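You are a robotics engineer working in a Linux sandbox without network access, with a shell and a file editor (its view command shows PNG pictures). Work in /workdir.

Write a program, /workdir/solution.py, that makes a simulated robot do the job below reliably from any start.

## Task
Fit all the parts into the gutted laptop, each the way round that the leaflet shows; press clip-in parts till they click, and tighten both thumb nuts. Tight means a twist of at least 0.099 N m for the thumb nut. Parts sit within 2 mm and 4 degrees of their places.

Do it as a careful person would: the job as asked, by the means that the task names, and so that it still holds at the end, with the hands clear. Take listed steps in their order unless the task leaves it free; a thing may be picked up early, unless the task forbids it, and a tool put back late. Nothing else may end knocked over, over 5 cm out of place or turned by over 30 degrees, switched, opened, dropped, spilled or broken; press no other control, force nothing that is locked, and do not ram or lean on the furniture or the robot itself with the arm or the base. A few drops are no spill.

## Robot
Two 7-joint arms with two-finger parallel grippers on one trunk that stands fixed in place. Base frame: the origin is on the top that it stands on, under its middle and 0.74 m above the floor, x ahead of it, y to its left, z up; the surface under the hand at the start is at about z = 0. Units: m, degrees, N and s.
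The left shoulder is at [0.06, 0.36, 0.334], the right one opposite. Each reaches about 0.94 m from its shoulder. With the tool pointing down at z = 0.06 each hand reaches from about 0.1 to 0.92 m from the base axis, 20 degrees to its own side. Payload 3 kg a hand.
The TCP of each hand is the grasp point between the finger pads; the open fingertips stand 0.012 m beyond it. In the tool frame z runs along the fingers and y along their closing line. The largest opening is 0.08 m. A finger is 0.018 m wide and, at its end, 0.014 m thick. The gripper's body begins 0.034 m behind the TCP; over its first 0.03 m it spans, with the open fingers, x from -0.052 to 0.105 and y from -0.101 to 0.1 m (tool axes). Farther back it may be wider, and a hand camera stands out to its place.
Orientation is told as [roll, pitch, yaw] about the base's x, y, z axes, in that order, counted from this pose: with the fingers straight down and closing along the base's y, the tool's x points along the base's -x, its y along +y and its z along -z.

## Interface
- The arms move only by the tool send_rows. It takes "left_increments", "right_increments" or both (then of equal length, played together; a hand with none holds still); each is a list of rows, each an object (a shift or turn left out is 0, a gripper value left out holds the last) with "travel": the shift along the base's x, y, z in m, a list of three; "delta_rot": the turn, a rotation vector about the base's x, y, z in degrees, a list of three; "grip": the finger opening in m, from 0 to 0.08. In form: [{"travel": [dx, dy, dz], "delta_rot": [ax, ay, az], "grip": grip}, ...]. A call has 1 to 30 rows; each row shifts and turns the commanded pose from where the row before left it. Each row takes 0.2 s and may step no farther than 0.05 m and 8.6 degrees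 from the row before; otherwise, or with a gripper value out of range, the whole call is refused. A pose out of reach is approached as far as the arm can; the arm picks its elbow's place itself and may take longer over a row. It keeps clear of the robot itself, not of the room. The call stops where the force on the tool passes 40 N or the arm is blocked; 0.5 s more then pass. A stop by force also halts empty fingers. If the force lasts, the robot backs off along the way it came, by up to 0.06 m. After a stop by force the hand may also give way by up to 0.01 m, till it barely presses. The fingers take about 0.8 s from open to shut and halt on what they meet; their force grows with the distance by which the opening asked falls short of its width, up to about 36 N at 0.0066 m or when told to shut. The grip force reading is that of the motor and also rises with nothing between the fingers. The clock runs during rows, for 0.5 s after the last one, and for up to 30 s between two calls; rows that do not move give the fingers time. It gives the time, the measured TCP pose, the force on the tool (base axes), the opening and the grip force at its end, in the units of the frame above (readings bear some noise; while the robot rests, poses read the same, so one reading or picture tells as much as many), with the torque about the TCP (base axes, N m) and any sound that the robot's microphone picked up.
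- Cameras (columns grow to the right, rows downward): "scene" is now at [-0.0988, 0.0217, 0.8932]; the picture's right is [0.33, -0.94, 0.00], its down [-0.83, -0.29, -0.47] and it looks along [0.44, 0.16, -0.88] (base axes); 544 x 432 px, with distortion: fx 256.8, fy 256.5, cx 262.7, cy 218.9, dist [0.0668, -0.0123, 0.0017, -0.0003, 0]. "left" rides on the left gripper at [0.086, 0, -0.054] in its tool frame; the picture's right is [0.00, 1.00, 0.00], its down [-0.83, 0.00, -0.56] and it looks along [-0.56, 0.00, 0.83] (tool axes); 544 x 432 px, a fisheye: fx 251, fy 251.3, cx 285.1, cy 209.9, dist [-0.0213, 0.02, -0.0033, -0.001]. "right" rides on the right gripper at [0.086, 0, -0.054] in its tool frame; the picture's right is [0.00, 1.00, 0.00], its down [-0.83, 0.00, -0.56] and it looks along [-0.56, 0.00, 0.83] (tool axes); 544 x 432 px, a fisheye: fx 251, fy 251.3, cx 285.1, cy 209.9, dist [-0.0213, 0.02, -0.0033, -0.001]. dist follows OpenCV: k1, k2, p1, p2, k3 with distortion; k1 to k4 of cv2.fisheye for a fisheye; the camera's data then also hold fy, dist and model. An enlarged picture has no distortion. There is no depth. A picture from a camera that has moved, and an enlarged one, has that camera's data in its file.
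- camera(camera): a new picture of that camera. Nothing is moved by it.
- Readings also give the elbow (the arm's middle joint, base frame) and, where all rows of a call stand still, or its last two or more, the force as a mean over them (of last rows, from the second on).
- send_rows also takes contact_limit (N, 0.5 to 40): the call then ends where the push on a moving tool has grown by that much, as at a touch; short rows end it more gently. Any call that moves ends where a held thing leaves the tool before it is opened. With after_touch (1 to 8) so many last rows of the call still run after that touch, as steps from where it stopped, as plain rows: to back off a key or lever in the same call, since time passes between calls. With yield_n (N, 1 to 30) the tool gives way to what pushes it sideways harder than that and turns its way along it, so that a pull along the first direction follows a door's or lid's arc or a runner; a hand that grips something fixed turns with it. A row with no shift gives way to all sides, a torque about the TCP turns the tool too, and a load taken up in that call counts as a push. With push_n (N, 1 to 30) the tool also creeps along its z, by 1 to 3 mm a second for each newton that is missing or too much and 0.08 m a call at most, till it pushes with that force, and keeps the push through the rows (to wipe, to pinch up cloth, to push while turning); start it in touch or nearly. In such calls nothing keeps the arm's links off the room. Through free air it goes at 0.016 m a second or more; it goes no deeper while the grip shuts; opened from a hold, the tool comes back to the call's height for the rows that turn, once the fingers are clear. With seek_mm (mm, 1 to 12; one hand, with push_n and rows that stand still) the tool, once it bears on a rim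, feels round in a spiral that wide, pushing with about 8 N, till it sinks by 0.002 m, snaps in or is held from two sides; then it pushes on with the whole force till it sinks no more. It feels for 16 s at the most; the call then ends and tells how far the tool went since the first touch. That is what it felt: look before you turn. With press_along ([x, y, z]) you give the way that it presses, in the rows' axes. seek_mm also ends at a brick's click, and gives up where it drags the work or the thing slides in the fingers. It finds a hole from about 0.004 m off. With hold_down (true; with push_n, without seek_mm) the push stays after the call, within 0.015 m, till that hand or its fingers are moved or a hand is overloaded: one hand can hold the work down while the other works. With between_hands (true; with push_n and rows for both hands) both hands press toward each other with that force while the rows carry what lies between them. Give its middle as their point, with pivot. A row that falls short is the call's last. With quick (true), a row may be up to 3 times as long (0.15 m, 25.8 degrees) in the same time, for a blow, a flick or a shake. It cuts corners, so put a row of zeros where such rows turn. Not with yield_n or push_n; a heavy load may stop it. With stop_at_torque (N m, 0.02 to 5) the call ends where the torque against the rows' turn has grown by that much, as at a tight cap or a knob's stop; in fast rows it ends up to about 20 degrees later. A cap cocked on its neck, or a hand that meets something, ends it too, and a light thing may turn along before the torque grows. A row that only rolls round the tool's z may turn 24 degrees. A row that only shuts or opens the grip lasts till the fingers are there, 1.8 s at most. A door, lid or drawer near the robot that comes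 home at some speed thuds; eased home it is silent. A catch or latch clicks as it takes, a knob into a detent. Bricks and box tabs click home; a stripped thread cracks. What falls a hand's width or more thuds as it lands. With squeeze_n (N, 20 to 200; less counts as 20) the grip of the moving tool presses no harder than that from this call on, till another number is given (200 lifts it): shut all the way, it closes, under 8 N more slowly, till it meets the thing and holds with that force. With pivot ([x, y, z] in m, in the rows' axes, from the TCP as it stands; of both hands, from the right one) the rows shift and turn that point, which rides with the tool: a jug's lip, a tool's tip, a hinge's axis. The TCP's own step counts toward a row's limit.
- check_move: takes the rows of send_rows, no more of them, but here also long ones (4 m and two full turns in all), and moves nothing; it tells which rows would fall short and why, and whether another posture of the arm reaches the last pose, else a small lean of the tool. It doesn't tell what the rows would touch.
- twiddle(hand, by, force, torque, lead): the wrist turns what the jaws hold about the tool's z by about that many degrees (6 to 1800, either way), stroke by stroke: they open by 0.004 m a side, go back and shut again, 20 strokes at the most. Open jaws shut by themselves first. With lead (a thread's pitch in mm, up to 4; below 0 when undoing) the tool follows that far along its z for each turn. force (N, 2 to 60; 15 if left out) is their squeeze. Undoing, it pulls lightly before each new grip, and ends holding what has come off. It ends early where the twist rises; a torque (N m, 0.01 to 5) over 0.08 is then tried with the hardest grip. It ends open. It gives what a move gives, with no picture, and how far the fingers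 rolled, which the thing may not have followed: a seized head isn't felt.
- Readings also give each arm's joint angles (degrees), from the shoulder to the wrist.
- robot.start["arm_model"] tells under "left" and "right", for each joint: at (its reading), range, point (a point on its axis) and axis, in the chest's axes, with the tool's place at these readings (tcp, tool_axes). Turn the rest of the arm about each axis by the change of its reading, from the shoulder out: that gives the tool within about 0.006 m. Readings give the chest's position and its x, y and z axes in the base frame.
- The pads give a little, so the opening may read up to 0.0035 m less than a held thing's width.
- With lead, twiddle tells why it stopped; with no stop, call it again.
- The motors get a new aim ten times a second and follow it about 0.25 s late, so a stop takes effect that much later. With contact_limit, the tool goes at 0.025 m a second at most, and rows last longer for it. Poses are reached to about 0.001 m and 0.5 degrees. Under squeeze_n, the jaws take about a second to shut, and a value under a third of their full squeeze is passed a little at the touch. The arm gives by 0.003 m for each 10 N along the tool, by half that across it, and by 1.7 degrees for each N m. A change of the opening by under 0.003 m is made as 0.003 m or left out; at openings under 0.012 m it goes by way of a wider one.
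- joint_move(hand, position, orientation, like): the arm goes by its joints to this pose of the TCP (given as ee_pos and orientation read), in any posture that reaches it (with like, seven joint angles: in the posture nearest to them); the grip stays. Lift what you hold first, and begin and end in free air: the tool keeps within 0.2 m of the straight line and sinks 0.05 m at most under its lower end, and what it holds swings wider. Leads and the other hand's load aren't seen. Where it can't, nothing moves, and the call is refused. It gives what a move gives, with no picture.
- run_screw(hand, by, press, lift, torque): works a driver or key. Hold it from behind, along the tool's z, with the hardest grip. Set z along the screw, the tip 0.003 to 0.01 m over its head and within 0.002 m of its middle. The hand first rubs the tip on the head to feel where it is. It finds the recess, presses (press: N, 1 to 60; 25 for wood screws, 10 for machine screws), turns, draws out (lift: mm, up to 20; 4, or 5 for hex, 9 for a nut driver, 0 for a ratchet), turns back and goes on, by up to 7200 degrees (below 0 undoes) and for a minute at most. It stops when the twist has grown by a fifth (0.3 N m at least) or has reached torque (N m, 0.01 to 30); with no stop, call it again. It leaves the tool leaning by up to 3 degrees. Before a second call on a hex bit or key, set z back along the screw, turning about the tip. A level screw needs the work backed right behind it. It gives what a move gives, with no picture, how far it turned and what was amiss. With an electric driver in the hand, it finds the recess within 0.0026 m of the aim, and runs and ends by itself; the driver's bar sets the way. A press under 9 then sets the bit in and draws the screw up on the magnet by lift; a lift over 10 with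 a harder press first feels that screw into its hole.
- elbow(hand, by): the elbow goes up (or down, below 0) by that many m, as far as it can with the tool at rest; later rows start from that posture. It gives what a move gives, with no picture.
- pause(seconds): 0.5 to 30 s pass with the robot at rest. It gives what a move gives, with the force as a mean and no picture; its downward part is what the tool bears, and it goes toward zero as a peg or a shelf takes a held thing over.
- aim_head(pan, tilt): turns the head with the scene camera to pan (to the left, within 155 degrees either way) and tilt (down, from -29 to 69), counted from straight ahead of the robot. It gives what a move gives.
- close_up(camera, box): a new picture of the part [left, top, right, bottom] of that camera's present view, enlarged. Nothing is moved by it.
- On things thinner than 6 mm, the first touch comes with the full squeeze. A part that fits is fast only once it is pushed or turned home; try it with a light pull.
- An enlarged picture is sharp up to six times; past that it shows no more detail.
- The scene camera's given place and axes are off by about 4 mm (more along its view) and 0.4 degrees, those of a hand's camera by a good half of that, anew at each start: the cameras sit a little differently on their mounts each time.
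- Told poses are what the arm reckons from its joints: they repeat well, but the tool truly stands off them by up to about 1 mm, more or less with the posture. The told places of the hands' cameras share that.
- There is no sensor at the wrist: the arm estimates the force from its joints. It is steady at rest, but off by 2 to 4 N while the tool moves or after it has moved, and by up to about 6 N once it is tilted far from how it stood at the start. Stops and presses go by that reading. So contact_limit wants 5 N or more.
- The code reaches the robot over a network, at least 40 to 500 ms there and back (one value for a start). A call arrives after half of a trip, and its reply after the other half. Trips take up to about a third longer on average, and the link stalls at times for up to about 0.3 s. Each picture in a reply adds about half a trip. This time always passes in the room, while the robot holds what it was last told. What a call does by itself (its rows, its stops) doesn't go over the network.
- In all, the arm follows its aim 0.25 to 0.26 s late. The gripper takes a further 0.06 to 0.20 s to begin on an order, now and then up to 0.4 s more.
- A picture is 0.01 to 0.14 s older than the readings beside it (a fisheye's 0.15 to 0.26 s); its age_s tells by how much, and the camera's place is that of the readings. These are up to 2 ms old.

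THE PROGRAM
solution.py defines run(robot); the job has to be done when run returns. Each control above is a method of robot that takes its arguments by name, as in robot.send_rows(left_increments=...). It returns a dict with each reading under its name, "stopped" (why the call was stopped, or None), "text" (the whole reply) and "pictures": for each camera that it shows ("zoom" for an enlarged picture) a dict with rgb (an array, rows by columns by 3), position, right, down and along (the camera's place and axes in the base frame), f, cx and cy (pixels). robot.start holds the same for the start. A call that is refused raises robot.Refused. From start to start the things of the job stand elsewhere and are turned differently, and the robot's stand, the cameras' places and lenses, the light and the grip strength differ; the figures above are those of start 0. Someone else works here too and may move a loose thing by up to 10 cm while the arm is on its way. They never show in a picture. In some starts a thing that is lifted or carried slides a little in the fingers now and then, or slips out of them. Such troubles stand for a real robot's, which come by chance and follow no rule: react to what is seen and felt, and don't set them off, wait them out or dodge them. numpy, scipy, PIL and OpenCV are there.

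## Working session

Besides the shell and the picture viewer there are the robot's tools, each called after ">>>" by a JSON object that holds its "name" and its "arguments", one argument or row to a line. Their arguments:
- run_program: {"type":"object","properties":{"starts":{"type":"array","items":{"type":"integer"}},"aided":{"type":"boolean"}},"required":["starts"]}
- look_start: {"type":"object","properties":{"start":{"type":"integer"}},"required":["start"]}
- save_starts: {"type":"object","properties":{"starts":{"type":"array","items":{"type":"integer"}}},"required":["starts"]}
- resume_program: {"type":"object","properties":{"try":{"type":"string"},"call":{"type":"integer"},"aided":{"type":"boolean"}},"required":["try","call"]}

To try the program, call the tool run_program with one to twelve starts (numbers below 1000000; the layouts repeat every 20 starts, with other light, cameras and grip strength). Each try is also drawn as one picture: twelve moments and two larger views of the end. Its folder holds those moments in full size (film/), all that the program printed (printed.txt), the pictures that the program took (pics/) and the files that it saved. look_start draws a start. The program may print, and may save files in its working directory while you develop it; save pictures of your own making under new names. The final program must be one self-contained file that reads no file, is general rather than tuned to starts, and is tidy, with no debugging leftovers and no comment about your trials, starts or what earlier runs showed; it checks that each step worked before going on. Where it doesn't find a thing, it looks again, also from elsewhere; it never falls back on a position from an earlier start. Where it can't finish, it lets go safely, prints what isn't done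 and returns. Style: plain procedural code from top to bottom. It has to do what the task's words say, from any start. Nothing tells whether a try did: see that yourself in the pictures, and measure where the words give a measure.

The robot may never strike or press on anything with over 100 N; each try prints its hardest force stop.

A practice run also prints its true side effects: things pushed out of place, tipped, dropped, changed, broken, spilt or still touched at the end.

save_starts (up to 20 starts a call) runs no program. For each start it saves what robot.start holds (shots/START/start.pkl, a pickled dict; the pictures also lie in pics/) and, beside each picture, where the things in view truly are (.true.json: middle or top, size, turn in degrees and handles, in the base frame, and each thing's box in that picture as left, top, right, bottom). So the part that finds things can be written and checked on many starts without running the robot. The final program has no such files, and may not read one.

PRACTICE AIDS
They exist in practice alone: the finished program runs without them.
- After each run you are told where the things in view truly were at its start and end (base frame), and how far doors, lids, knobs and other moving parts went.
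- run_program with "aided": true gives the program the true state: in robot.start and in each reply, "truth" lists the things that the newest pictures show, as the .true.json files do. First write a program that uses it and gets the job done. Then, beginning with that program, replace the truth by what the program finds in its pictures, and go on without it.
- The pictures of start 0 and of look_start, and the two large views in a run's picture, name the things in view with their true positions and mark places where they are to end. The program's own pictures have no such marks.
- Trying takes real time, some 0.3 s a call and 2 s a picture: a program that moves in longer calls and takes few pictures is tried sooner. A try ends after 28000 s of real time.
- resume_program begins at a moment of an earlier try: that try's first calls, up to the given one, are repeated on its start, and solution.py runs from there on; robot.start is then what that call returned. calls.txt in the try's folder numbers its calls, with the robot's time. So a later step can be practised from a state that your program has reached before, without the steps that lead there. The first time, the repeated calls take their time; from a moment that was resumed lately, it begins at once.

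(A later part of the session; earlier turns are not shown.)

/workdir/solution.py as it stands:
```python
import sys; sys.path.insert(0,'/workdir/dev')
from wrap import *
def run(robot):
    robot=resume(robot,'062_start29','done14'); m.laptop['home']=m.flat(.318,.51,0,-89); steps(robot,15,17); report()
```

```bash
cd /workdir && sed -n 261,500p src/70_handling.py; cat dev/wrap.py; cat whole.py; cat build.sh
```

```text
def check_laptop(robot, hand, point, spread, covered=()):
    """Measure the laptop's pose from where the hand is; give the covariance."""
    camera, load = carry(tool_pose(hand), CAMERA[:3, 3]), arms[hand]["load"]
    view = picture_of(robot, hand, point + 0.3 * (camera - point) * (1, 1, 0), 0.12)
    for shape in MODELS[load["kind"]][:3] if load else []:
        hide(view, carry(tool_pose(hand) @ load["pose"], corners([shape])), 5)
    return measure_laptop(view, spread, covered)


def set_in(robot, hand, seat, resting):
    """Carry the held part over its seat, line it up by sight, and lower it till it rests; give how high it stays."""
    load = arms[hand]["load"]

    def aim(height):
        tool = laptop["pose"] @ seat @ inv(load["pose"])
        askew = np.degrees(np.arcsin(tool[2, 1])) * (load["kind"] in CARDS)
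        return raised(tool @ frame((0, 0, TIP), turn(x=askew)) @ frame((0, 0, -TIP)), height)

    def line_up(unsure):
        check_load(robot, hand)
        return check_laptop(robot, hand, (laptop["pose"] @ seat)[:3, 3], unsure) + DRIFT

    step["failed"].append((hand, laptop["pose"] @ seat @ load["tool"]))
    go(robot, hand, [at_height(aim(0), CRUISE)], aim(0))
    unsure = line_up(doubt(1.5, 0.6, 0.15, 0.3))
    glide(robot, hand, aim(0.03), pace=0.01)
    lower(robot, hand, aim(0.022), 4 * MM)
    unsure = line_up(unsure)
    lower(robot, hand, aim(0.011), 4 * MM)
    for x, y in np.array([(0, 0), (0, 0), (0.8, 0), (-0.8, 0), (0, 0.8), (0, -0.8)]) * MM:
        unsure = line_up(unsure)
        lower(robot, hand, frame((x, y, 0)) @ aim(max(4 * MM, resting + 1.5 * MM)), 1.5 * MM)
        left = lower(robot, hand, aim(load["early"]), 1.5 * MM, steer=False) + load["early"]
        if left < resting:
            return left
        glide(robot, hand, raised(tool_pose(hand), 0.013 - left), pace=0.004)
    laptop["lost"] = True
    raise Trouble(f"the {load['kind']} does not go into its place")


def let_go(robot, hand, room_to_open):
    grip(robot, hand, max(0.015, arms[hand]["load"]["width"] + 2 * room_to_open))
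    arms[hand]["load"] = None
    glide(robot, hand, raised(tool_pose(hand), 0.018), pace=0.006)


def lay_down(robot, hand, tool):
    """Lower the held part till it stands, with the tool at this pose, and leave it there."""
    load = arms[hand]["load"]
    go(robot, hand, [backed(tool, CRUISE)], tool)
    glide(robot, hand, backed(tool, tool[2, 3] + 0.016), pace=0.01)
    lower(robot, hand, tool)
    seen[load["kind"]].insert(0, (1, tool_pose(hand) @ load["pose"]))
    let_go(robot, hand, 4 * MM)


def come_down(robot, kind, pose, holds):
    """Bring a hand's shut fingertips just over their place in the handiest of these holds: (hand, the tool's pose)."""
    _, hand, _, hold = best_plan(kind, [pose], for_either_hand(holds))
    if not hand:
        raise Trouble(f"no hand can touch the {kind}")
    tool = pose @ hold["tool"]
    step["failed"].append((hand, tool))
    go(robot, hand, [backed(tool, CRUISE)], tool)
    grip(robot, hand, 0)
    glide(robot, hand, backed(tool, tool[2, 3] + 0.014), pace=0.015)
    lower(robot, hand, backed(tool, tool[2, 3] + 6 * MM), 4 * MM)
    return hand, tool


def press(robot, kind, place):
    """Press a part in its place; tell whether it is home."""
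    hand, tool = come_down(robot, kind, laptop["pose"] @ place, touches(kind, LEANS[:4]))
    rest = force(hand)
    lower(robot, hand, raised(tool, -2.5 * MM), steer=False)
    gap = push(robot, hand, rest, 32 if kind in CLIP_IN else 12, step["heard"]) - tool[2, 3]
    glide(robot, hand, backed(tool, tool[2, 3] + 0.02), pace=0.01)
    return snapped(step["heard"]) if kind in CLIP_IN else gap < 1.5 * MM


def elbow_room(points):
    """How far the nearest of these points is from the room's things, the arms' feet and the table's edge."""
    feet = np.array([arms[hand]["points"][0, :2] for hand in HANDS])
    return min(room_gap(points).min(), norm(points[:, None, :2] - feet, axis=2).min() - 0.09,
               points[:, 0].min() - room["front"])


def crowding(points):
    """How badly a part with these corners is hemmed in."""
    return -elbow_room(points) - elbow_room(points.mean(0, keepdims=True)) + 0.1 * in_laptop(points, 0.01).any()


def draw_out(robot, kind, part):
    """Bear on a part that cannot be gripped where it lies and draw it toward the open table."""
    hand, tool = come_down(robot, kind, part, touches(kind, LEANS))
    rim, shifts = carry(part, corners(MODELS[kind])), [turn(z=way) @ (0.05, 0, 0) for way in range(0, 360, 20)]
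    lower(robot, hand, raised(tool, -2.5 * MM), steer=False)
    for shift in sorted(shifts, key=lambda s: crowding(rim + s))[:6]:
        joints = solve(hand, frame(shift) @ tool, posture(hand))
        if joints is not None and min(hand_gap(frame(share * shift) @ tool, 0) for share in (0.2, 0.5, 1)) > 0:
            send(robot, hand, rows_to(hand, frame(shift) @ tool_pose(hand), 3 * MM), push_n=10, press_along=[0, 0, -1])
            break
    send(robot, hand, [{"travel": [0, 0, 6 * MM]}] * 3)
    rise(robot, hand)


def sweeps(kind, part, view):
    """Ways for the end of a speaker to push a part out over bare table: (cost, its pose, the shift)."""
    rim = carry(part, corners(MODELS[kind]))
    for way, side, far in itertools.product(range(0, 360, 5), (0, 180), (0.07, 0.11, 0.15)):
        ahead = turn(z=way)[:, 0]
        behind = ((rim - part[:3, 3]) @ ahead).min() - 0.018
        start = flat(*(part[:3, 3] + behind * ahead), way + side) @ frame((0, 0.013, 1.5 * MM))
        both = np.vstack([rim, carry(start, corners(MODELS["speaker"]))])
        swept = np.vstack([both + share * far * ahead for share in np.linspace(0, 1, 8)])
        if elbow_room(swept) > 2 * MM and not in_laptop(swept, 4 * MM).any():
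            ground = swept[~within(kind, part, swept, 4 * MM)] * (1, 1, 0)
            bare = sample(likeness(view, TABLE), project(view, ground) / 2, outside=0.5) > 0.2
            yield 50 * crowding(rim + far * ahead) - 10 * bare.mean(), start, far * ahead


def rake_plan(kind, part, view, speaker, sight):
    """The best sweep for which a hand can take the speaker by its other end: (hand, its pose, grip, start, shift)."""
    ends, plans = [g for g in rough_grips("speaker") if g["tool"][1, 3] > 0.02 and g["opening"] < 0.04], []
    for (cost, start, shift), (more, hand, hold) in itertools.product(sweeps(kind, part, view), for_either_hand(ends)):
        low = np.array([point for point in undersides(start @ hold["tool"], 0.025) if point[2] < 0.035])
        near = sum(in_laptop(np.vstack([low, low + shift]), margin * MM).any() for margin in range(1, 7))
        if near < 6:
            plans.append((cost + more + near + setback(hand, start @ hold["tool"]), hand, hold, start, shift))
    for _, hand, hold, start, shift in sorted(plans, key=lambda plan: plan[0]):
        first, last = start @ hold["tool"], frame(shift) @ start @ hold["tool"]
        if hand_gap(first, 0.025) > 0 and has_way(hand, backed(first, CRUISE), first, last, backed(last, CRUISE)):
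            pose = best_plan("speaker", variants("speaker", speaker), [(0, hand, hold)], sight)[2]
            if pose is not None:
                return hand, pose, hold, start, shift
    raise Trouble(f"the {kind} lies out of reach")


def rake_out(robot, kind, part, view):
    """Push a small part that no finger can reach toward the open table with a speaker, and put that back."""
    hand, speaker, hold, start, shift = rake_plan(kind, part, view, *locate(robot, "speaker"))
    pick(robot, hand, "speaker", speaker, hold)
    tool = start @ hold["tool"]
    step["failed"].append((hand, tool))
    go(robot, hand, [backed(tool, CRUISE)], tool, frame(shift) @ tool)
    glide(robot, hand, backed(tool, tool[2, 3] + 0.016), pace=0.01)
    if lower(robot, hand, tool) > 3 * MM:
        raise Trouble(f"the speaker does not get down beside the {kind}")
    seen[kind].insert(0, (1, frame(shift) @ part))
    glide(robot, hand, frame(shift) @ tool, pace=0.005)
    glide(robot, hand, frame(0.9 * shift) @ tool, pace=0.005)
    lay_down(robot, hand, arms[hand]["load"]["home"])


def hooks(way):
    """Ways to set the shut fingertips inside the laptop's wall that leads when it slides this way."""
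    wall = np.abs(turn(z=way)[:2, 0]) @ MODELS["laptop"][0]["rim"].max(0)
    for aside, flip in itertools.product((0.019, -0.019), (0, 180)):
        yield {"cost": 0, "spare": 0, "opening": 0, "tool": flat(0, 0, 0, way) @ tips_at(wall - 0.016, aside, 0.014, flip)}


def slide_laptop(robot, steps):
    """Slide the laptop a little, over bare table, where that makes the seats of these steps easier to reach."""
    view, start = find_laptop(robot), laptop["pose"]
    rim = carry(start, edge_points([block(0, 0, 345, 235, 0, 0, FLOOR)])[::10, :3])

    def hardship(shift):
        swept = np.vstack([rim + share * shift for share in (0.5, 1)])
        bare = sample(likeness(view, TABLE), project(view, swept[~in_laptop(swept, 0.008)]) / 2) if shift.any() else 1
        costs = [seatings(kind, seat, frame(shift) @ start) for kind, seat in steps]
        return sum(c[0][0] if c else 30 for c in costs) + 25 * np.sum(bare < 0.15) / len(rim) \
            + 100 * (elbow_room(rim + shift) < min(0.005, elbow_room(rim)))

    best = hardship(np.zeros(3)) - 2, None, None
    for way, far in itertools.product(range(0, 360, 90), (SLIDE, 0.6 * SLIDE)):
        shift = turn(z=heading(start) + way) @ (far, 0, 0)
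        holds = [hold for hold in hooks(way) if hand_gap(frame(1.1 * shift) @ start @ hold["tool"], 0) > 0]
        farther = norm(laptop["slid"] + shift) > 1.1 * SLIDE
        if (not farther or apart(frame(shift) @ start, laptop["home"]) < SLIDE) \
                and best_plan("laptop", [start], for_either_hand(holds), None, 6)[1]:
            best = min(best, (hardship(shift) + 15 * farther, shift, holds), key=lambda option: option[0])
    _, shift, holds = best
    if holds:
        hand, tool = come_down(robot, "laptop", start, holds)
        if lower(robot, hand, tool) > 2 * MM:
            raise Trouble("the fingers do not get behind the laptop's wall")
        laptop["lost"], way = True, shift / norm(shift)
        for _ in range(8):
            gone = (tool_pose(hand) - tool)[:3, 3] @ way - 4 * MM
            if gone < norm(shift) - 3 * MM:
                send(robot, hand, rows_to(hand, frame((norm(shift) - gone) * way) @ tool_pose(hand), 2 * MM) + [{}])
        laptop["slid"] += gone * way
        send(robot, hand, [{"travel": (-2 * MM * way).tolist()}] * (1 if now["stopped"] else 4))
        rise(robot, hand)
        find_laptop(robot)


def screw_down(robot, hand, left):
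    """Run the nut down its stud, of which so much is left, and tighten it; tell whether the twist was reached."""
    send(robot, hand, [{"delta_rot": [0, 0, -10]}] * 9)
    arms[hand]["load"], to_go = None, 360 * (left / PITCH + 2)
    while to_go > 0 and not now["stopped"]:
        now.update(robot.twiddle(hand=hand, by=float(np.clip(to_go, 120, 720)), lead=PITCH / MM, torque=TIGHT))
        to_go -= max(now["fingers rolled"], 120)
    reached = "torque" in str(now["stopped"])
    now.update(robot.twiddle(hand=hand, by=120, lead=PITCH / MM, torque=1.25 * TIGHT, force=36))
    reached = reached or "torque" in str(now["stopped"])
    glide(robot, hand, raised(tool_pose(hand), 0.018), pace=0.006)
    return reached


def tighten_again(robot, seat, place):
    """Come down over a nut that stands on its stud and go on turning it; tell whether the twist was reached."""
    nut = laptop["pose"] @ frame(place[:3, 3])
    _, hand, _, hold = best_plan("thumb nut", [nut], for_either_hand(grips("thumb nut")))
    if not hand:
        raise Trouble("no hand reaches the thumb nut")
    tool = nut @ hold["tool"]
    go(robot, hand, [at_height(tool, CRUISE)], tool)
    grip(robot, hand, hold["width"] + 8 * MM)
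    lower(robot, hand, tool)
    return screw_down(robot, hand, max(0, place[2, 3] - seat[2, 3]))


def inspect(robot, hand, kind, seat, over):
    """Where the part lies in the laptop, if that is in its seat and about so far over it; else None."""
    point, expected = (laptop["pose"] @ seat)[:3, 3], raised(seat, over)
    for turned in heading(tool_pose(hand)) - bearing_of(hand, point) + np.array([0, 120]):
        overlook(robot, hand, point, 0.1, turned)
        grip(robot, hand, 0.06)
        check_laptop(robot, hand, point, doubt(1.2, 0.6, 0.15, 0.3), moved(MODELS[kind], expected, False))
        view = view_of(robot, hand, kind, laptop["pose"] @ expected)
        tried = [fit(MODELS[kind], laptop["pose"] @ raised(expected, more), doubt(1.5, 0.7, 1.5, 2), view, 2 * MM)
                 for more in ((0, 3 * MM, 6 * MM) if kind == "thumb nut" else (0,))]
        pose, _, share = max(tried, key=lambda t: t[2] - 20 * t[0][2, 3])
        place = inv(laptop["pose"]) @ pose
        if share > 0.42 and apart(place, seat) < 1.7 * MM and abs(heading(place)) < 3.5 and tilt(place) < 6:
            return place
    return None
import sys,time,pickle,traceback
sys.path.insert(0,'/workdir/dev')
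import numpy as np, cv2
import main as m
np.set_printoptions(suppress=True,linewidth=200,legacy='1.25')
LOG=open('log.txt','w',buffering=1); T0=time.time(); N=dict(pic=0,call=0)
def log(*a): print('%4d %5.0f'%(N['call'],time.time()-T0),*a,file=LOG)
def ps(p):
    e=m.Rotation.from_matrix(p[:3,:3]).as_euler('xyz',degrees=True); return '(%.2f %.2f %.2f | %.2f %.2f %.2f)'%(*(p[:3,3]*1e3),*e)
class Proxy:
    def __init__(s,r): s._r=r; s.start=r.start; s.Refused=r.Refused
    def __getattr__(s,name):
        f=getattr(s._r,name)
        def call(**k):
            N['call']+=1
            try: r=f(**k)
            except s.Refused as e: log(name,'REFUSED',e); N['call']-=1; raise
            if name in('camera','close_up','aim_head','check_move'): return r
            h=k.get('hand') or ('left' if 'left_increments' in k else 'right')
            opt={a:b for a,b in k.items() if 'increments' not in a and a not in('hand','position','orientation','like')}
            dq=np.abs(np.array(k['like'])-r[h+'_joint angles']).max().round() if 'like' in k else ''
            extra=[l for l in r['text'].split('\n') if not l.startswith(('left_','right_','time_s','chest','head pan','stopped in')) and 'joints allow' not in l]
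            rows=k.get(h+'_increments')
            if rows: dq=np.round(np.sum([x.get('travel',[0,0,0]) for x in rows],0)*1e3,1).tolist(),np.round(np.sum([x.get('delta_rot',[0,0,0]) for x in rows],0),1).tolist()
            log(name[:4],h[0],opt or '',dq,'t',r['time_s'],'(%.1f %.1f %.1f)'%tuple(np.array(r[h+'_ee_pos'])*1e3),r[h+'_orientation'],'F',r[h+'_contact_force'],'gap',r[h+'_finger_gap'],'gf',r[h+'_gripper_force'],'STOP %s'%r['stopped'] if r['stopped'] else '',' / '.join(extra)[:400])
            return r
        return call
def pack(v):
    d={k:x for k,x in v.items() if k not in('rgb','hidden','maps')}
    d['jpg']=cv2.imencode('.jpg',np.clip(v['rgb'][...,::-1]*0.85,0,255).astype(np.uint8),[1,96,cv2.IMWRITE_JPEG_SAMPLING_FACTOR,cv2.IMWRITE_JPEG_SAMPLING_FACTOR_444])[1]; d['hid']=cv2.imencode('.png',v['hidden'])[1]; return d
_pic=m.picture_of
def pic(robot,hand,point,reach):
    v=_pic(robot,hand,point,reach); v['n']=N['pic']; N['pic']+=1; v['hand']=hand; v['tool']=m.tool_pose(hand)
    pickle.dump(pack(v),open('v_%03d.pkl'%v['n'],'wb')); log('picture',v['n'],hand,np.round(point,3),reach); return v
m.picture_of=pic
def save(tag):
    room={k:v for k,v in m.room.items() if k!='views'}; room['seen']=m.seen; room['step']=m.step
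    pickle.dump((room,m.arms,{k:v for k,v in m.now.items() if k!='pictures'},dict(m.laptop,model=m.MODELS['laptop']),N['call']),open('ck_%s.pkl'%tag,'wb')); log('CHECKPOINT',tag,'call',N['call'])
def load(path,robot):
    from state import restore
    N['call']=restore(path); m.now.update(robot.start)
    for h in m.HANDS: m.arms[h]['parked']=m.arms[h]['parked'] and abs(m.posture(h)-m.REST).max()<20
def trace(name,show):
    f=getattr(m,name)
    def g(*a,**k):
        t=time.time()
        try: r=f(*a,**k)
        except m.Trouble as e: log('<'+name,'TROUBLE',e); raise
        log('<'+name,'%.1fs'%(time.time()-t),show(a,r)); return r
    setattr(m,name,g)
def trace2(name,show):
    f=getattr(m,name)
    def g(*a,**k):
        t=time.time(); r=f(*a,**k)
        if sys._getframe(1).f_code.co_name!='clear_place': log('<'+name,'%.1fs'%(time.time()-t),show(a,r))
        return r
    setattr(m,name,g)
def sd(c): 
    s=np.sqrt(np.diag(c)); return '±(%.2f %.2f %.2f | %.2f %.2f %.2f)'%(*(s[:3]*1e3),*np.degrees(s[3:]))
_fit=m.fit
def fit(model,guess,spread,view,reach):
    r=_fit(model,guess,spread,view,reach)
    if sys._getframe(1).f_code.co_name not in('outline_fit','calibrate'):
        log('   fit',sys._getframe(1).f_code.co_name,'v',view.get('n'),ps(r[0]),'d',ps(m.inv(guess)@r[0]),sd(r[1]),'share %.2f'%r[2])
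    return r
m.fit=fit
trace('locate',lambda a,r:(a[1],ps(r[0])))
trace('calibrate',lambda a,r:(a[1],ps(m.arms[a[1]]['mount']),ps(m.laptop['pose'])))
trace2('best_plan',lambda a,r:(round(r[0],1),r[1],round(m.heading(r[2])),ps(r[3]['tool']),r[3].get('exact'),round(r[3]['opening']*1e3)) if r[1] else None)
trace('clear_place',lambda a,r:r is not None and ps(r))
trace('pick',lambda a,r:ps(m.arms[a[1]]['load']['pose']@a[4]['tool']))
trace('set_in',lambda a,r:round(r*1e3,1))
trace('press',lambda a,r:r)
trace('push',lambda a,r:round(r*1e3,1))
trace('come_down',lambda a,r:(r[0],ps(r[1])))
trace('draw_out',lambda a,r:'')
trace('slide_laptop',lambda a,r:np.round(m.laptop['slid'],3))
trace('find_laptop',lambda a,r:ps(m.laptop['pose']))
trace('tighten_again',lambda a,r:r)
trace('lay_down',lambda a,r:'')
trace('screw_down',lambda a,r:r)
trace('find_leaflet',lambda a,r:ps(m.room['leaflet']))
trace('inspect',lambda a,r:r is not None and ps(m.inv(a[3])@r))
trace('fit_part',lambda a,r:a[1])
_pick=m.pick
def pick(*a):
    _pick(*a); save('picked%d'%len(m.laptop['fitted']))
m.pick=pick
def steps(robot,a=None,b=19,go_on=True):
    a=len(m.laptop['fitted']) if a is None else a
    for n,(kind,seat) in list(enumerate(m.seats()))[a:b]:
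        log('STEP',n,kind)
        ok=m.do_step(robot,kind,seat)
        if not ok:
            log('FAILED',n,kind); print('FAILED',n,kind)
            if not go_on or n==0: break
            try: m.recover(robot)
            except m.Trouble as e: print(e)
            m.laptop['fitted'].append(('none',np.eye(4)))
        save('done%d'%n)
    for h in m.HANDS: m.persist(robot,2,m.park,h)
def whole(robot,b=19):
    robot=Proxy(robot); ok=m.get_ready(robot); save('ready')
    if ok: steps(robot,0,b)
    return robot
SAID=[]
def _print(*a):
    t=' '.join(map(str,a)); log('SAY',t); SAID.append((len(m.laptop['fitted']),t))
m.print=_print
def report():
    import collections
    c=collections.Counter((n,t.replace('Trouble: ','').replace('the ','')[:60]) for n,t in SAID)
    print('; '.join('%d %s%s'%(n,t,' x%d'%k if k>1 else '') for (n,t),k in list(c.items())[:12]))
_whole=whole
def whole(robot,b=19):
    try: _whole(robot,b)
    finally: report()
trace('cramped_grip',lambda a,r:r and (r[0],ps(r[1]['tool']),[np.round(j).astype(int).tolist() for j in r[1]['way']]))
trace('rake_plan',lambda a,r:(r[0],ps(r[2]['tool']),ps(r[3]),np.round(r[4],3)))
trace('rake_out',lambda a,r:'')
def resume(robot,run,tag):
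    robot=Proxy(robot); load('/workdir/runs/%s/ck_%s.pkl'%(run,tag),robot); return robot
import sys; sys.path.insert(0,'/workdir/dev')
from wrap import *
def run(robot): whole(robot)
cat /workdir/src/[0-9]*.py > /workdir/dev/main.py
```

```bash
cd /workdir && sh build.sh && cp whole.py solution.py && cp -r src src_064 && ls runs | tail -3 && cat st.sh
```

```text
062_start36
062_start37
063_start29
# st.sh run_start step [pattern]: the log of one step
d=/workdir/runs/$1; awk -v s="$2" '$3=="STEP"{on=($4==s)} on' $d/log.txt | grep -E "${3:- <|heard|STOP|REFUSED|STEP|FAILED|picture}" | sed 's/np.float64//g; s/-0\.0\b/0/g; s/\b0\.0\b/0/g; s/(\[0, 0, 0\], \[0, 0, 0\])//; s/, \[0, 0, 0\])/)/; s/ t [0-9.]* / /; s/  */ /g; s/^ *\([0-9]*\) [0-9]* /\1 /; s/ [0-9.]*s / /' | sed "s/stops so far.*//" | cut -c1-${W:-200}
```

>>> {"name": "run_program", "arguments": {
  "starts": [49,50,53,20,21,25,26,38,39,31,32,43]
}}

```text
start 49: the program ran to its end; ended at 2715 s after 1707 calls; force stops 3, the hardest at 40 N; side effects: none; picture: runs/064_start49/film.png
truly, at the start (base frame, m): gutted laptop middle [0.318, 0.51, 0.009], turned -89.0 degrees; main board middle [0.148, 0.834, 0.016], turned -16.0 degrees; heat sink middle [0.411, 0.814, 0.009], turned -100.0 degrees; cooling fan middle [0.228, 0.99, 0.005], turned -127.0 degrees; port board middle [0.524, 0.022, 0.005], turned -128.0 degrees; laptop speaker middle [0.489, 0.323, 0.005], turned -77.0 degrees; laptop speaker middle [0.367, -0.025, 0.005], turned 92.0 degrees; processor middle [0.228, 0.169, 0.015], turned -95.0 degrees; ram module middle [0.229, 0.243, 0.016], turned -95.0 degrees; ram module middle [0.291, 0.238, 0.016], turned -95.0 degrees; solid state stick middle [0.284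, 0.14, 0.016], turned -95.0 degrees; wifi card middle [0.223, 0.109, 0.016], turned -95.0 degrees; coin cell middle [0.274, 0.069, 0.016], turned -95.0 degrees; thumb nut middle [0.083, 0.496, 0.005], turned 141.0 degrees; thumb nut middle [0.443, 0.152, 0.005], turned 83.0 degrees; charging jack middle [0.439, 0.212, 0.006], turned -140.0 degrees
truly, at the end (base frame, m): gutted laptop middle [0.355, 0.512, 0.009], turned -89.0 degrees; main board middle [0.389, 0.481, 0.022], turned -89.0 degrees; heat sink middle [0.411, 0.6, 0.019], turned -89.0 degrees; cooling fan middle [0.407, 0.636, 0.015], turned -90.0 degrees; port board middle [0.348, 0.649, 0.017], turned -89.0 degrees; laptop speaker middle [0.286, 0.364, 0.015], turned 91.0 degrees; laptop speaker middle [0.283, 0.66, 0.015], turned -90.0 degrees; processor middle [0.405, 0.549, 0.019], turned -90.0 degrees; ram module middle [0.366, 0.443, 0.02], turned -90.0 degrees; ram module middle [0.416, 0.443, 0.02], turned -90.0 degrees; solid state stick middle [0.349, 0.537, 0.02], turned -90.0 degrees; wifi card middle [0.418, 0.392, 0.02], turned -89.0 degrees; coin cell middle [0.368, 0.392, 0.02], turned 82.0 degrees; thumb nut middle [0.435, 0.549, 0.028], turned -5.0 degrees; thumb nut middle [0.375, 0.549, 0.028], turned 51.0 degrees; charging jack middle [0.428, 0.355, 0.016], turned -89.0 degrees
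0 right hand has no clear way to its aim. x3; 6 coin cell has slid too far in fingers.; 6 left hand was stopped: stopped in row 5 (left hand): held th; 7 left hand was stopped: stopped in row 5 (left hand): held th

start 50: the program ran to its end; ended at 2923 s after 1620 calls; force stops 0; side effects: none; picture: runs/064_start50/film.png
truly, at the start (base frame, m): gutted laptop middle [0.289, 0.047, 0.009], turned -90.0 degrees; main board middle [0.291, 0.545, 0.016], turned -40.0 degrees; heat sink middle [0.351, 0.315, 0.009], turned -81.0 degrees; port board middle [0.453, -0.299, 0.005], turned 17.0 degrees; laptop speaker middle [0.353, -0.449, 0.005], turned -113.0 degrees; laptop speaker middle [0.45, -0.199, 0.005], turned 46.0 degrees; processor middle [0.204, -0.274, 0.015], turned -88.0 degrees; ram module middle [0.195, -0.2, 0.016], turned -88.0 degrees; ram module middle [0.257, -0.198, 0.016], turned -88.0 degrees; solid state stick middle [0.263, -0.295, 0.016], turned -88.0 degrees; wifi card middle [0.207, -0.334, 0.016], turned -88.0 degrees; coin cell middle [0.262, -0.368, 0.016], turned -88.0 degrees; hinge cover middle [0.074, -0.219, 0.005], turned -47.0 degrees; hinge cover middle [0.015, -0.093, 0.005], turned -140.0 degrees; slim hard disk middle [0.355, -0.252, 0.004], turned -4.0 degrees; flat battery pack middle [0.524, -0.045, 0.005], turned -146.0 degrees
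truly, at the end (base frame, m): gutted laptop middle [0.29, 0.047, 0.009], turned -90.0 degrees; main board middle [0.325, 0.016, 0.022], turned -90.0 degrees; heat sink middle [0.348, 0.134, 0.019], turned -89.0 degrees; cooling fan middle [0.344, 0.17, 0.015], turned -90.0 degrees; port board middle [0.284, 0.184, 0.017], turned -90.0 degrees; laptop speaker middle [0.22, 0.195, 0.015], turned -90.0 degrees; laptop speaker middle [0.221, -0.101, 0.015], turned 90.0 degrees; ram module middle [0.301, -0.022, 0.02], turned -90.0 degrees; ram module middle [0.351, -0.022, 0.02], turned -90.0 degrees; solid state stick middle [0.284, 0.072, 0.02], turned -90.0 degrees; wifi card middle [0.353, -0.073, 0.02], turned -90.0 degrees; hinge cover middle [0.395, 0.105, 0.015], turned -90.0 degrees; hinge cover middle [0.396, -0.009, 0.015], turned -90.0 degrees; slim hard disk middle [0.221, -0.038, 0.014], turned -90.0 degrees; flat battery pack middle [0.22, 0.091, 0.015], turned -90.0 degrees

start 53: the program ran to its end; ended at 2907 s after 1841 calls; force stops 0; side effects: none; picture: runs/064_start53/film.png
truly, at the start (base frame, m): gutted laptop middle [0.285, 0.26, 0.009], turned -90.0 degrees; main board middle [0.124, 0.599, 0.016], turned 142.0 degrees; heat sink middle [0.354, 0.567, 0.009], turned -100.0 degrees; cooling fan middle [0.347, 0.776, 0.005], turned 142.0 degrees; port board middle [0.4, -0.081, 0.005], turned -16.0 degrees; laptop speaker middle [0.45, 0.033, 0.005], turned -60.0 degrees; laptop speaker middle [0.556, -0.127, 0.005], turned -150.0 degrees; processor middle [0.245, -0.059, 0.015], turned -86.0 degrees; ram module middle [0.234, 0.014, 0.016], turned -86.0 degrees; ram module middle [0.296, 0.019, 0.016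], turned -86.0 degrees; solid state stick middle [0.305, -0.079, 0.016], turned -86.0 degrees; wifi card middle [0.25, -0.119, 0.016], turned -86.0 degrees; coin cell middle [0.306, -0.151, 0.016], turned -86.0 degrees; charging jack middle [-0.034, 0.077, 0.006], turned 153.0 degrees; hinge cover middle [0.43, 0.247, 0.005], turned 71.0 degrees; hinge cover middle [0.136, -0.062, 0.005], turned -23.0 degrees
truly, at the end (base frame, m): gutted laptop middle [0.308, 0.261, 0.009], turned -91.0 degrees; main board middle [0.342, 0.229, 0.022], turned -91.0 degrees; heat sink middle [0.367, 0.347, 0.019], turned -91.0 degrees; cooling fan middle [0.365, 0.383, 0.015], turned -91.0 degrees; port board middle [0.305, 0.399, 0.017], turned -90.0 degrees; laptop speaker middle [0.241, 0.411, 0.015], turned -91.0 degrees; laptop speaker middle [0.235, 0.114, 0.015], turned 89.0 degrees; processor middle [0.359, 0.297, 0.019], turned -91.0 degrees; ram module middle [0.367, 0.191, 0.02], turned -91.0 degrees; ram module middle [0.317, 0.191, 0.02], turned -91.0 degrees; solid state stick middle [0.303, 0.286, 0.02], turned -91.0 degrees; wifi card middle [0.368, 0.14, 0.02], turned -91.0 degrees; hinge cover middle [0.415, 0.316, 0.015], turned -91.0 degrees; hinge cover middle [0.412, 0.202, 0.015], turned -91.0 degrees; slim hard disk middle [0.237, 0.178, 0.014], turned -91.0 degrees; flat battery pack middle [0.239, 0.307, 0.015], turned -91.0 degrees
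0 left arm was stopped: stopped (left hand): held thing left t; 16 battery is not where it was.; 18 speaker has slid too far in fingers.; 18 right arm was stopped: stopped (right hand): held thing left

start 20: the program ran to its end; ended at 2654 s after 1519 calls; force stops 0; side effects: none; picture: runs/064_start20/film.png
truly, at the start (base frame, m): gutted laptop middle [0.338, 0.308, 0.009], turned -85.0 degrees; main board middle [0.189, 0.72, 0.018], turned 116.0 degrees; heat sink middle [0.377, 0.605, 0.009], turned -77.0 degrees; cooling fan middle [0.371, 0.789, 0.005], turned -166.0 degrees; port board middle [0.431, -0.2, 0.005], turned 54.0 degrees; laptop speaker middle [0.427, -0.115, 0.005], turned -104.0 degrees; laptop speaker middle [0.459, -0.013, 0.005], turned -17.0 degrees; processor middle [0.27, -0.03, 0.015], turned -93.0 degrees; ram module middle [0.267, 0.044, 0.016], turned -93.0 degrees; ram module middle [0.329, 0.041, 0.016], turned -93.0 degrees; solid state stick middle [0.327, -0.057, 0.016], turned -93.0 degrees; wifi card middle [0.267, -0.09, 0.016], turned -93.0 degrees; coin cell middle [0.319, -0.129, 0.016], turned -93.0 degrees; charging jack middle [0.451, 0.104, 0.006], turned 8.0 degrees; hinge cover middle [0.127, 0.151, 0.005], turned -150.0 degrees; hinge cover middle [0.505, 0.058, 0.005], turned -15.0 degrees
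truly, at the end (base frame, m): gutted laptop middle [0.337, 0.309, 0.009], turned -85.0 degrees; main board middle [0.374, 0.28, 0.022], turned -85.0 degrees; heat sink middle [0.388, 0.4, 0.019], turned -85.0 degrees; cooling fan middle [0.381, 0.436, 0.015], turned -85.0 degrees; port board middle [0.32, 0.446, 0.017], turned -85.0 degrees; laptop speaker middle [0.255, 0.451, 0.015], turned 94.0 degrees; laptop speaker middle [0.28, 0.156, 0.015], turned -85.0 degrees; processor middle [0.385, 0.349, 0.019], turned -85.0 degrees; ram module middle [0.354, 0.241, 0.02], turned -85.0 degrees; ram module middle [0.403, 0.245, 0.02], turned -85.0 degrees; solid state stick middle [0.33, 0.333, 0.02], turned -85.0 degrees; wifi card middle [0.41, 0.194, 0.02], turned -85.0 degrees; charging jack middle [0.422, 0.158, 0.016], turned -85.0 degrees; hinge cover middle [0.447, 0.261, 0.015], turned 95.0 degrees; hinge cover middle [0.437, 0.375, 0.015], turned 95.0 degrees; slim hard disk middle [0.275, 0.219, 0.014], turned -85.0 degrees

start 21: the program ran to its end; ended at 2539 s after 1581 calls; force stops 0; side effects: none; picture: runs/064_start21/film.png
truly, at the start (base frame, m): gutted laptop middle [0.295, 0.154, 0.009], turned -93.0 degrees; main board middle [0.177, 0.535, 0.018], turned -169.0 degrees; heat sink middle [0.379, 0.459, 0.009], turned -79.0 degrees; port board middle [0.524, -0.016, 0.005], turned 170.0 degrees; laptop speaker middle [0.555, -0.175, 0.005], turned -68.0 degrees; laptop speaker middle [0.359, -0.115, 0.005], turned 141.0 degrees; processor middle [0.145, -0.186, 0.015], turned -66.0 degrees; ram module middle [0.11, -0.121, 0.016], turned -66.0 degrees; ram module middle [0.167, -0.096, 0.016], turned -66.0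 degrees; solid state stick middle [0.208, -0.185, 0.016], turned -66.0 degrees; wifi card middle [0.169, -0.241, 0.016], turned -66.0 degrees; coin cell middle [0.233, -0.252, 0.016], turned -66.0 degrees; thumb nut middle [0.384, -0.172, 0.005], turned 27.0 degrees; thumb nut middle [0.446, -0.063, 0.005], turned -48.0 degrees; charging jack middle [0.066, 0.031, 0.006], turned -139.0 degrees; hinge cover middle [0.443, -0.186, 0.005], turned 112.0 degrees
truly, at the end (base frame, m): gutted laptop middle [0.294, 0.154, 0.009], turned -93.0 degrees; main board middle [0.327, 0.12, 0.022], turned -93.0 degrees; heat sink middle [0.357, 0.237, 0.019], turned -93.0 degrees; cooling fan middle [0.355, 0.273, 0.015], turned -93.0 degrees; port board middle [0.296, 0.291, 0.017], turned -93.0 degrees; laptop speaker middle [0.216, 0.01, 0.015], turned -93.0 degrees; laptop speaker middle [0.233, 0.305, 0.015], turned -93.0 degrees; ram module middle [0.351, 0.081, 0.02], turned -93.0 degrees; ram module middle [0.301, 0.084, 0.02], turned -93.0 degrees; solid state stick middle [0.29, 0.178, 0.02], turned -93.0 degrees; wifi card middle [0.35, 0.03, 0.02], turned -93.0 degrees; coin cell middle [0.3, 0.032, 0.02], turned -68.0 degrees; thumb nut middle [0.376, 0.186, 0.028], turned 110.0 degrees; thumb nut middle [0.317, 0.189, 0.028], turned 22.0 degrees; charging jack middle [0.358, -0.008, 0.016], turned -93.0 degrees; hinge cover middle [0.402, 0.205, 0.015], turned 87.0 degrees

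start 25: the program ran to its end; ended at 2461 s after 1633 calls; force stops 0; side effects: none; picture: runs/064_start25/film.png
truly, at the start (base frame, m): gutted laptop middle [0.359, 0.304, 0.009], turned -89.0 degrees; main board middle [0.268, 0.786, 0.009], turned -8.0 degrees; heat sink middle [0.411, 0.62, 0.009], turned -107.0 degrees; cooling fan middle [0.449, 0.771, 0.005], turned 24.0 degrees; port board middle [0.503, -0.081, 0.005], turned 82.0 degrees; laptop speaker middle [0.569, 0.282, 0.005], turned -108.0 degrees; laptop speaker middle [0.459, -0.183, 0.005], turned 147.0 degrees; processor middle [0.251, -0.015, 0.015], turned -93.0 degrees; ram module middle [0.25, 0.06, 0.016], turned -93.0 degrees; ram module middle [0.312, 0.056, 0.016], turned -93.0 degrees; solid state stick middle [0.308, -0.042, 0.016], turned -93.0 degrees; wifi card middle [0.248, -0.074, 0.016], turned -93.0 degrees; coin cell middle [0.299, -0.114, 0.016], turned -93.0 degrees; charging jack middle [0.273, -0.175, 0.006], turned 55.0 degrees; hinge cover middle [0.089, 0.133, 0.005], turned -48.0 degrees; hinge cover middle [0.41, 0.049, 0.005], turned -158.0 degrees
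truly, at the end (base frame, m): gutted laptop middle [0.359, 0.305, 0.009], turned -89.0 degrees; main board middle [0.393, 0.274, 0.022], turned -89.0 degrees; heat sink middle [0.415, 0.394, 0.019], turned -89.0 degrees; cooling fan middle [0.411, 0.429, 0.015], turned -89.0 degrees; port board middle [0.351, 0.443, 0.017], turned -89.0 degrees; laptop speaker middle [0.286, 0.452, 0.015], turned -90.0 degrees; laptop speaker middle [0.291, 0.156, 0.015], turned 91.0 degrees; ram module middle [0.37, 0.236, 0.02], turned -89.0 degrees; ram module middle [0.42, 0.237, 0.02], turned -89.0 degrees; solid state stick middle [0.353, 0.33, 0.02], turned -89.0 degrees; wifi card middle [0.423, 0.186, 0.02], turned -89.0 degrees; hinge cover middle [0.464, 0.25, 0.015], turned -89.0 degrees; hinge cover middle [0.463, 0.364, 0.015], turned -89.0 degrees; slim hard disk middle [0.29, 0.219, 0.014], turned -89.0 degrees; flat battery pack middle [0.288, 0.348, 0.015], turned -89.0 degrees
7 cooling fan is not where it was.

start 26: the program ran to its end; ended at 2643 s after 1612 calls; force stops 0; side effects: none; picture: runs/064_start26/film.png
truly, at the start (base frame, m): gutted laptop middle [0.331, 0.196, 0.009], turned -90.0 degrees; main board middle [0.375, 0.692, 0.015], turned 93.0 degrees; heat sink middle [0.413, 0.459, 0.009], turned -99.0 degrees; cooling fan middle [0.401, 0.6, 0.005], turned -94.0 degrees; port board middle [0.532, -0.238, 0.005], turned -174.0 degrees; laptop speaker middle [0.42, -0.232, 0.005], turned -46.0 degrees; laptop speaker middle [0.646, -0.005, 0.005], turned 156.0 degrees; processor middle [0.266, -0.12, 0.015], turned -94.0 degrees; ram module middle [0.265, -0.046, 0.016], turned -94.0 degrees; ram module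 middle [0.327, -0.05, 0.016], turned -94.0 degrees; solid state stick middle [0.322, -0.148, 0.016], turned -94.0 degrees; wifi card middle [0.262, -0.18, 0.016], turned -94.0 degrees; coin cell middle [0.313, -0.22, 0.016], turned -94.0 degrees; thumb nut middle [0.574, 0.012, 0.005], turned -36.0 degrees; thumb nut middle [0.051, -0.222, 0.005], turned 71.0 degrees; charging jack middle [0.643, -0.085, 0.006], turned -124.0 degrees
truly, at the end (base frame, m): gutted laptop middle [0.33, 0.196, 0.009], turned -90.0 degrees; main board middle [0.364, 0.164, 0.022], turned -90.0 degrees; heat sink middle [0.388, 0.282, 0.019], turned -90.0 degrees; cooling fan middle [0.384, 0.319, 0.015], turned -90.0 degrees; port board middle [0.324, 0.334, 0.017], turned -90.0 degrees; laptop speaker middle [0.26, 0.343, 0.015], turned 90.0 degrees; laptop speaker middle [0.26, 0.048, 0.015], turned -90.0 degrees; ram module middle [0.34, 0.126, 0.02], turned -90.0 degrees; ram module middle [0.39, 0.126, 0.02], turned -90.0 degrees; solid state stick middle [0.324, 0.22, 0.02], turned -90.0 degrees; wifi card middle [0.393, 0.075, 0.02], turned -90.0 degrees; coin cell middle [0.343, 0.075, 0.02], turned -106.0 degrees; thumb nut middle [0.35, 0.232, 0.028], turned 35.0 degrees; charging jack middle [0.403, 0.038, 0.016], turned -90.0 degrees; hinge cover middle [0.435, 0.253, 0.015], turned 90.0 degrees; hinge cover middle [0.436, 0.139, 0.015], turned -90.0 degrees

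start 38: the program ran to its end; ended at 2408 s after 1580 calls; force stops 1, the hardest at 40 N; side effects: none; picture: runs/064_start38/film.png
truly, at the start (base frame, m): gutted laptop middle [0.285, 0.26, 0.009], turned -90.0 degrees; main board middle [0.263, 0.683, 0.019], turned 176.0 degrees; heat sink middle [0.357, 0.537, 0.009], turned -95.0 degrees; cooling fan middle [0.355, 0.683, 0.005], turned -144.0 degrees; port board middle [0.328, 0.034, 0.005], turned -119.0 degrees; laptop speaker middle [0.566, 0.005, 0.005], turned 147.0 degrees; laptop speaker middle [0.114, -0.101, 0.005], turned 88.0 degrees; processor middle [0.201, -0.054, 0.015], turned -89.0 degrees; ram module middle [0.194, 0.02, 0.016], turned -89.0 degrees; ram module middle [0.256, 0.021, 0.016], turned -89.0 degrees; solid state stick middle [0.259, -0.077, 0.016], turned -89.0 degrees; wifi card middle [0.201, -0.114, 0.016], turned -89.0 degrees; coin cell middle [0.256, -0.149, 0.016], turned -89.0 degrees; thumb nut middle [0.336, -0.214, 0.005], turned 76.0 degrees; thumb nut middle [0.381, -0.139, 0.005], turned -61.0 degrees; charging jack middle [0.457, -0.193, 0.006], turned 25.0 degrees
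truly, at the end (base frame, m): gutted laptop middle [0.285, 0.261, 0.009], turned -90.0 degrees; main board middle [0.319, 0.229, 0.022], turned -90.0 degrees; heat sink middle [0.342, 0.348, 0.019], turned -90.0 degrees; cooling fan middle [0.339, 0.383, 0.015], turned -90.0 degrees; port board middle [0.279, 0.398, 0.017], turned -90.0 degrees; laptop speaker middle [0.215, 0.409, 0.015], turned -90.0 degrees; laptop speaker middle [0.214, 0.113, 0.015], turned -90.0 degrees; ram module middle [0.295, 0.191, 0.02], turned -90.0 degrees; ram module middle [0.345, 0.191, 0.02], turned -90.0 degrees; solid state stick middle [0.279, 0.285, 0.02], turned -90.0 degrees; wifi card middle [0.347, 0.14, 0.02], turned -90.0 degrees; coin cell middle [0.297, 0.14, 0.02], turned -89.0 degrees; thumb nut middle [0.365, 0.297, 0.028], turned -125.0 degrees; thumb nut middle [0.305, 0.297, 0.028], turned -80.0 degrees; charging jack middle [0.356, 0.103, 0.016], turned -90.0 degrees; hinge cover middle [0.39, 0.318, 0.015], turned -90.0 degrees

start 39: the program ran to its end; ended at 2499 s after 1668 calls; force stops 0; side effects: none; picture: runs/064_start39/film.png
truly, at the start (base frame, m): gutted laptop middle [0.317, 0.313, 0.009], turned -87.0 degrees; main board middle [0.369, 0.779, 0.016], turned -81.0 degrees; heat sink middle [0.41, 0.585, 0.009], turned -90.0 degrees; cooling fan middle [0.379, 0.709, 0.005], turned -85.0 degrees; port board middle [0.523, -0.006, 0.005], turned 98.0 degrees; laptop speaker middle [0.448, -0.124, 0.005], turned 98.0 degrees; laptop speaker middle [0.652, 0.039, 0.005], turned 109.0 degrees; processor middle [0.249, -0.012, 0.015], turned -90.0 degrees; ram module middle [0.243, 0.062, 0.016], turned -90.0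 degrees; ram module middle [0.305, 0.062, 0.016], turned -90.0 degrees; solid state stick middle [0.307, -0.036, 0.016], turned -90.0 degrees; wifi card middle [0.249, -0.072, 0.016], turned -90.0 degrees; coin cell middle [0.303, -0.108, 0.016], turned -90.0 degrees; thumb nut middle [0.593, 0.147, 0.005], turned 99.0 degrees; thumb nut middle [0.48, 0.418, 0.005], turned 172.0 degrees; charging jack middle [0.46, -0.045, 0.006], turned -100.0 degrees
truly, at the end (base frame, m): gutted laptop middle [0.355, 0.313, 0.009], turned -89.0 degrees; main board middle [0.389, 0.281, 0.022], turned -89.0 degrees; heat sink middle [0.41, 0.399, 0.019], turned -89.0 degrees; cooling fan middle [0.407, 0.436, 0.015], turned -89.0 degrees; port board middle [0.347, 0.45, 0.017], turned -88.0 degrees; laptop speaker middle [0.283, 0.459, 0.015], turned 91.0 degrees; laptop speaker middle [0.287, 0.164, 0.015], turned -89.0 degrees; ram module middle [0.366, 0.243, 0.02], turned -89.0 degrees; ram module middle [0.416, 0.243, 0.02], turned -89.0 degrees; solid state stick middle [0.348, 0.336, 0.02], turned -89.0 degrees; wifi card middle [0.419, 0.192, 0.02], turned -89.0 degrees; coin cell middle [0.369, 0.192, 0.02], turned -89.0 degrees; thumb nut middle [0.374, 0.349, 0.028], turned 176.0 degrees; thumb nut middle [0.434, 0.35, 0.028], turned 160.0 degrees; charging jack middle [0.429, 0.155, 0.016], turned -89.0 degrees; hinge cover middle [0.459, 0.371, 0.015], turned -89.0 degrees
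0 left arm was stopped: stopped (left hand): held thing left t; 0 right arm was stopped: stopped (right hand): held thing left; 15 right arm was stopped: stopped (right hand): held thing left; 15 hard disk is not where it was.; 17 left arm was stopped: stopped (left hand): held thing left t

start 31: the program ran to its end; ended at 2660 s after 1615 calls; force stops 0; side effects: none; picture: runs/064_start31/film.png
truly, at the start (base frame, m): gutted laptop middle [0.335, 0.31, 0.009], turned -90.0 degrees; main board middle [0.202, 0.652, 0.018], turned 3.0 degrees; heat sink middle [0.422, 0.573, 0.009], turned -83.0 degrees; cooling fan middle [0.449, 0.794, 0.005], turned 94.0 degrees; port board middle [0.096, 0.172, 0.005], turned -97.0 degrees; laptop speaker middle [0.593, -0.04, 0.005], turned 76.0 degrees; laptop speaker middle [0.385, -0.147, 0.005], turned 75.0 degrees; processor middle [0.247, -0.039, 0.015], turned -87.0 degrees; ram module middle [0.237, 0.034, 0.016], turned -87.0 degrees; ram module middle [0.299, 0.038, 0.016], turned -87.0 degrees; solid state stick middle [0.307, -0.06, 0.016], turned -87.0 degrees; wifi card middle [0.251, -0.099, 0.016], turned -87.0 degrees; coin cell middle [0.307, -0.132, 0.016], turned -87.0 degrees; thumb nut middle [0.159, 0.049, 0.005], turned -178.0 degrees; charging jack middle [0.45, 0.04, 0.006], turned 113.0 degrees; hinge cover middle [0.622, 0.086, 0.005], turned 177.0 degrees
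truly, at the end (base frame, m): gutted laptop middle [0.335, 0.311, 0.009], turned -90.0 degrees; main board middle [0.369, 0.279, 0.022], turned -90.0 degrees; heat sink middle [0.393, 0.398, 0.019], turned -90.0 degrees; cooling fan middle [0.389, 0.433, 0.015], turned -90.0 degrees; port board middle [0.329, 0.448, 0.017], turned -90.0 degrees; laptop speaker middle [0.265, 0.162, 0.015], turned 90.0 degrees; laptop speaker middle [0.265, 0.458, 0.015], turned -90.0 degrees; ram module middle [0.345, 0.241, 0.02], turned -90.0 degrees; ram module middle [0.395, 0.241, 0.02], turned -90.0 degrees; solid state stick middle [0.329, 0.335, 0.02], turned -90.0 degrees; wifi card middle [0.397, 0.19, 0.02], turned -90.0 degrees; coin cell middle [0.347, 0.19, 0.02], turned -88.0 degrees; charging jack middle [0.407, 0.153, 0.016], turned -90.0 degrees; hinge cover middle [0.44, 0.254, 0.015], turned 90.0 degrees; hinge cover middle [0.44, 0.368, 0.015], turned 90.0 degrees; slim hard disk middle [0.265, 0.226, 0.014], turned -90.0 degrees
14 charging jack does not go home.

start 32: the program ran to its end; ended at 2838 s after 1559 calls; force stops 0; side effects: none; picture: runs/064_start32/film.png
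truly, at the start (base frame, m): gutted laptop middle [0.346, 0.073, 0.009], turned -92.0 degrees; main board middle [0.367, 0.551, 0.015], turned -81.0 degrees; heat sink middle [0.405, 0.342, 0.009], turned -90.0 degrees; cooling fan middle [0.407, 0.461, 0.005], turned -86.0 degrees; port board middle [0.376, -0.249, 0.005], turned -109.0 degrees; laptop speaker middle [0.631, -0.024, 0.005], turned 178.0 degrees; laptop speaker middle [0.517, -0.058, 0.005], turned 101.0 degrees; processor middle [0.244, -0.274, 0.015], turned -91.0 degrees; ram module middle [0.239, -0.2, 0.016], turned -91.0 degrees; ram module middle [0.301, -0.201, 0.016], turned -91.0 degrees; solid state stick middle [0.301, -0.299, 0.016], turned -91.0 degrees; wifi card middle [0.242, -0.334, 0.016], turned -91.0 degrees; coin cell middle [0.295, -0.371, 0.016], turned -91.0 degrees; thumb nut middle [0.516, 0.0, 0.005], turned -167.0 degrees; charging jack middle [0.178, -0.274, 0.006], turned -15.0 degrees; hinge cover middle [0.294, -0.444, 0.005], turned 147.0 degrees
truly, at the end (base frame, m): gutted laptop middle [0.345, 0.073, 0.009], turned -92.0 degrees; main board middle [0.379, 0.04, 0.022], turned -92.0 degrees; heat sink middle [0.405, 0.158, 0.019], turned -91.0 degrees; cooling fan middle [0.403, 0.194, 0.015], turned -92.0 degrees; port board middle [0.343, 0.21, 0.017], turned -92.0 degrees; laptop speaker middle [0.271, -0.073, 0.014], turned -92.0 degrees; laptop speaker middle [0.279, 0.223, 0.015], turned 88.0 degrees; processor middle [0.396, 0.108, 0.019], turned -91.0 degrees; ram module middle [0.354, 0.003, 0.02], turned -91.0 degrees; ram module middle [0.404, 0.001, 0.02], turned -92.0 degrees; solid state stick middle [0.34, 0.097, 0.02], turned -91.0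 degrees; wifi card middle [0.404, -0.05, 0.02], turned -91.0 degrees; coin cell middle [0.354, -0.048, 0.02], turned -92.0 degrees; thumb nut middle [0.366, 0.108, 0.028], turned -8.0 degrees; charging jack middle [0.413, -0.087, 0.016], turned -92.0 degrees; hinge cover middle [0.452, 0.127, 0.015], turned 89.0 degrees
11 thumb nut is not where it was.

start 43: the program ran to its end; ended at 2475 s after 1574 calls; force stops 0; side effects: none; picture: runs/064_start43/film.png
truly, at the start (base frame, m): gutted laptop middle [0.313, 0.307, 0.009], turned -84.0 degrees; main board middle [0.37, 0.798, 0.015], turned -62.0 degrees; heat sink middle [0.399, 0.591, 0.009], turned -76.0 degrees; cooling fan middle [0.395, 0.715, 0.005], turned -86.0 degrees; port board middle [0.19, -0.179, 0.005], turned -180.0 degrees; laptop speaker middle [0.672, 0.173, 0.005], turned 44.0 degrees; laptop speaker middle [0.474, -0.061, 0.005], turned -111.0 degrees; processor middle [0.252, -0.027, 0.015], turned -89.0 degrees; ram module middle [0.244, 0.047, 0.016], turned -89.0 degrees; ram module middle [0.306, 0.048, 0.016], turned -89.0 degrees; solid state stick middle [0.31, -0.05, 0.016], turned -89.0 degrees; wifi card middle [0.253, -0.087, 0.016], turned -89.0 degrees; coin cell middle [0.307, -0.122, 0.016], turned -89.0 degrees; thumb nut middle [0.564, 0.029, 0.005], turned 115.0 degrees; thumb nut middle [0.391, -0.169, 0.005], turned 146.0 degrees; charging jack middle [0.525, 0.044, 0.006], turned -143.0 degrees
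truly, at the end (base frame, m): gutted laptop middle [0.353, 0.309, 0.009], turned -86.0 degrees; main board middle [0.389, 0.28, 0.022], turned -86.0 degrees; heat sink middle [0.404, 0.399, 0.019], turned -86.0 degrees; cooling fan middle [0.399, 0.436, 0.015], turned -86.0 degrees; port board middle [0.339, 0.446, 0.017], turned -85.0 degrees; laptop speaker middle [0.293, 0.157, 0.015], turned -86.0 degrees; laptop speaker middle [0.274, 0.452, 0.015], turned 94.0 degrees; processor middle [0.401, 0.348, 0.019], turned -87.0 degrees; ram module middle [0.368, 0.24, 0.02], turned -86.0 degrees; ram module middle [0.417, 0.243, 0.02], turned -86.0 degrees; solid state stick middle [0.346, 0.333, 0.02], turned -86.0 degrees; wifi card middle [0.423, 0.193, 0.02], turned -86.0 degrees; coin cell middle [0.373, 0.189, 0.02], turned -87.0 degrees; thumb nut middle [0.371, 0.346, 0.028], turned 104.0 degrees; thumb nut middle [0.431, 0.35, 0.028], turned 135.0 degrees; charging jack middle [0.435, 0.156, 0.016], turned -87.0 degrees
```

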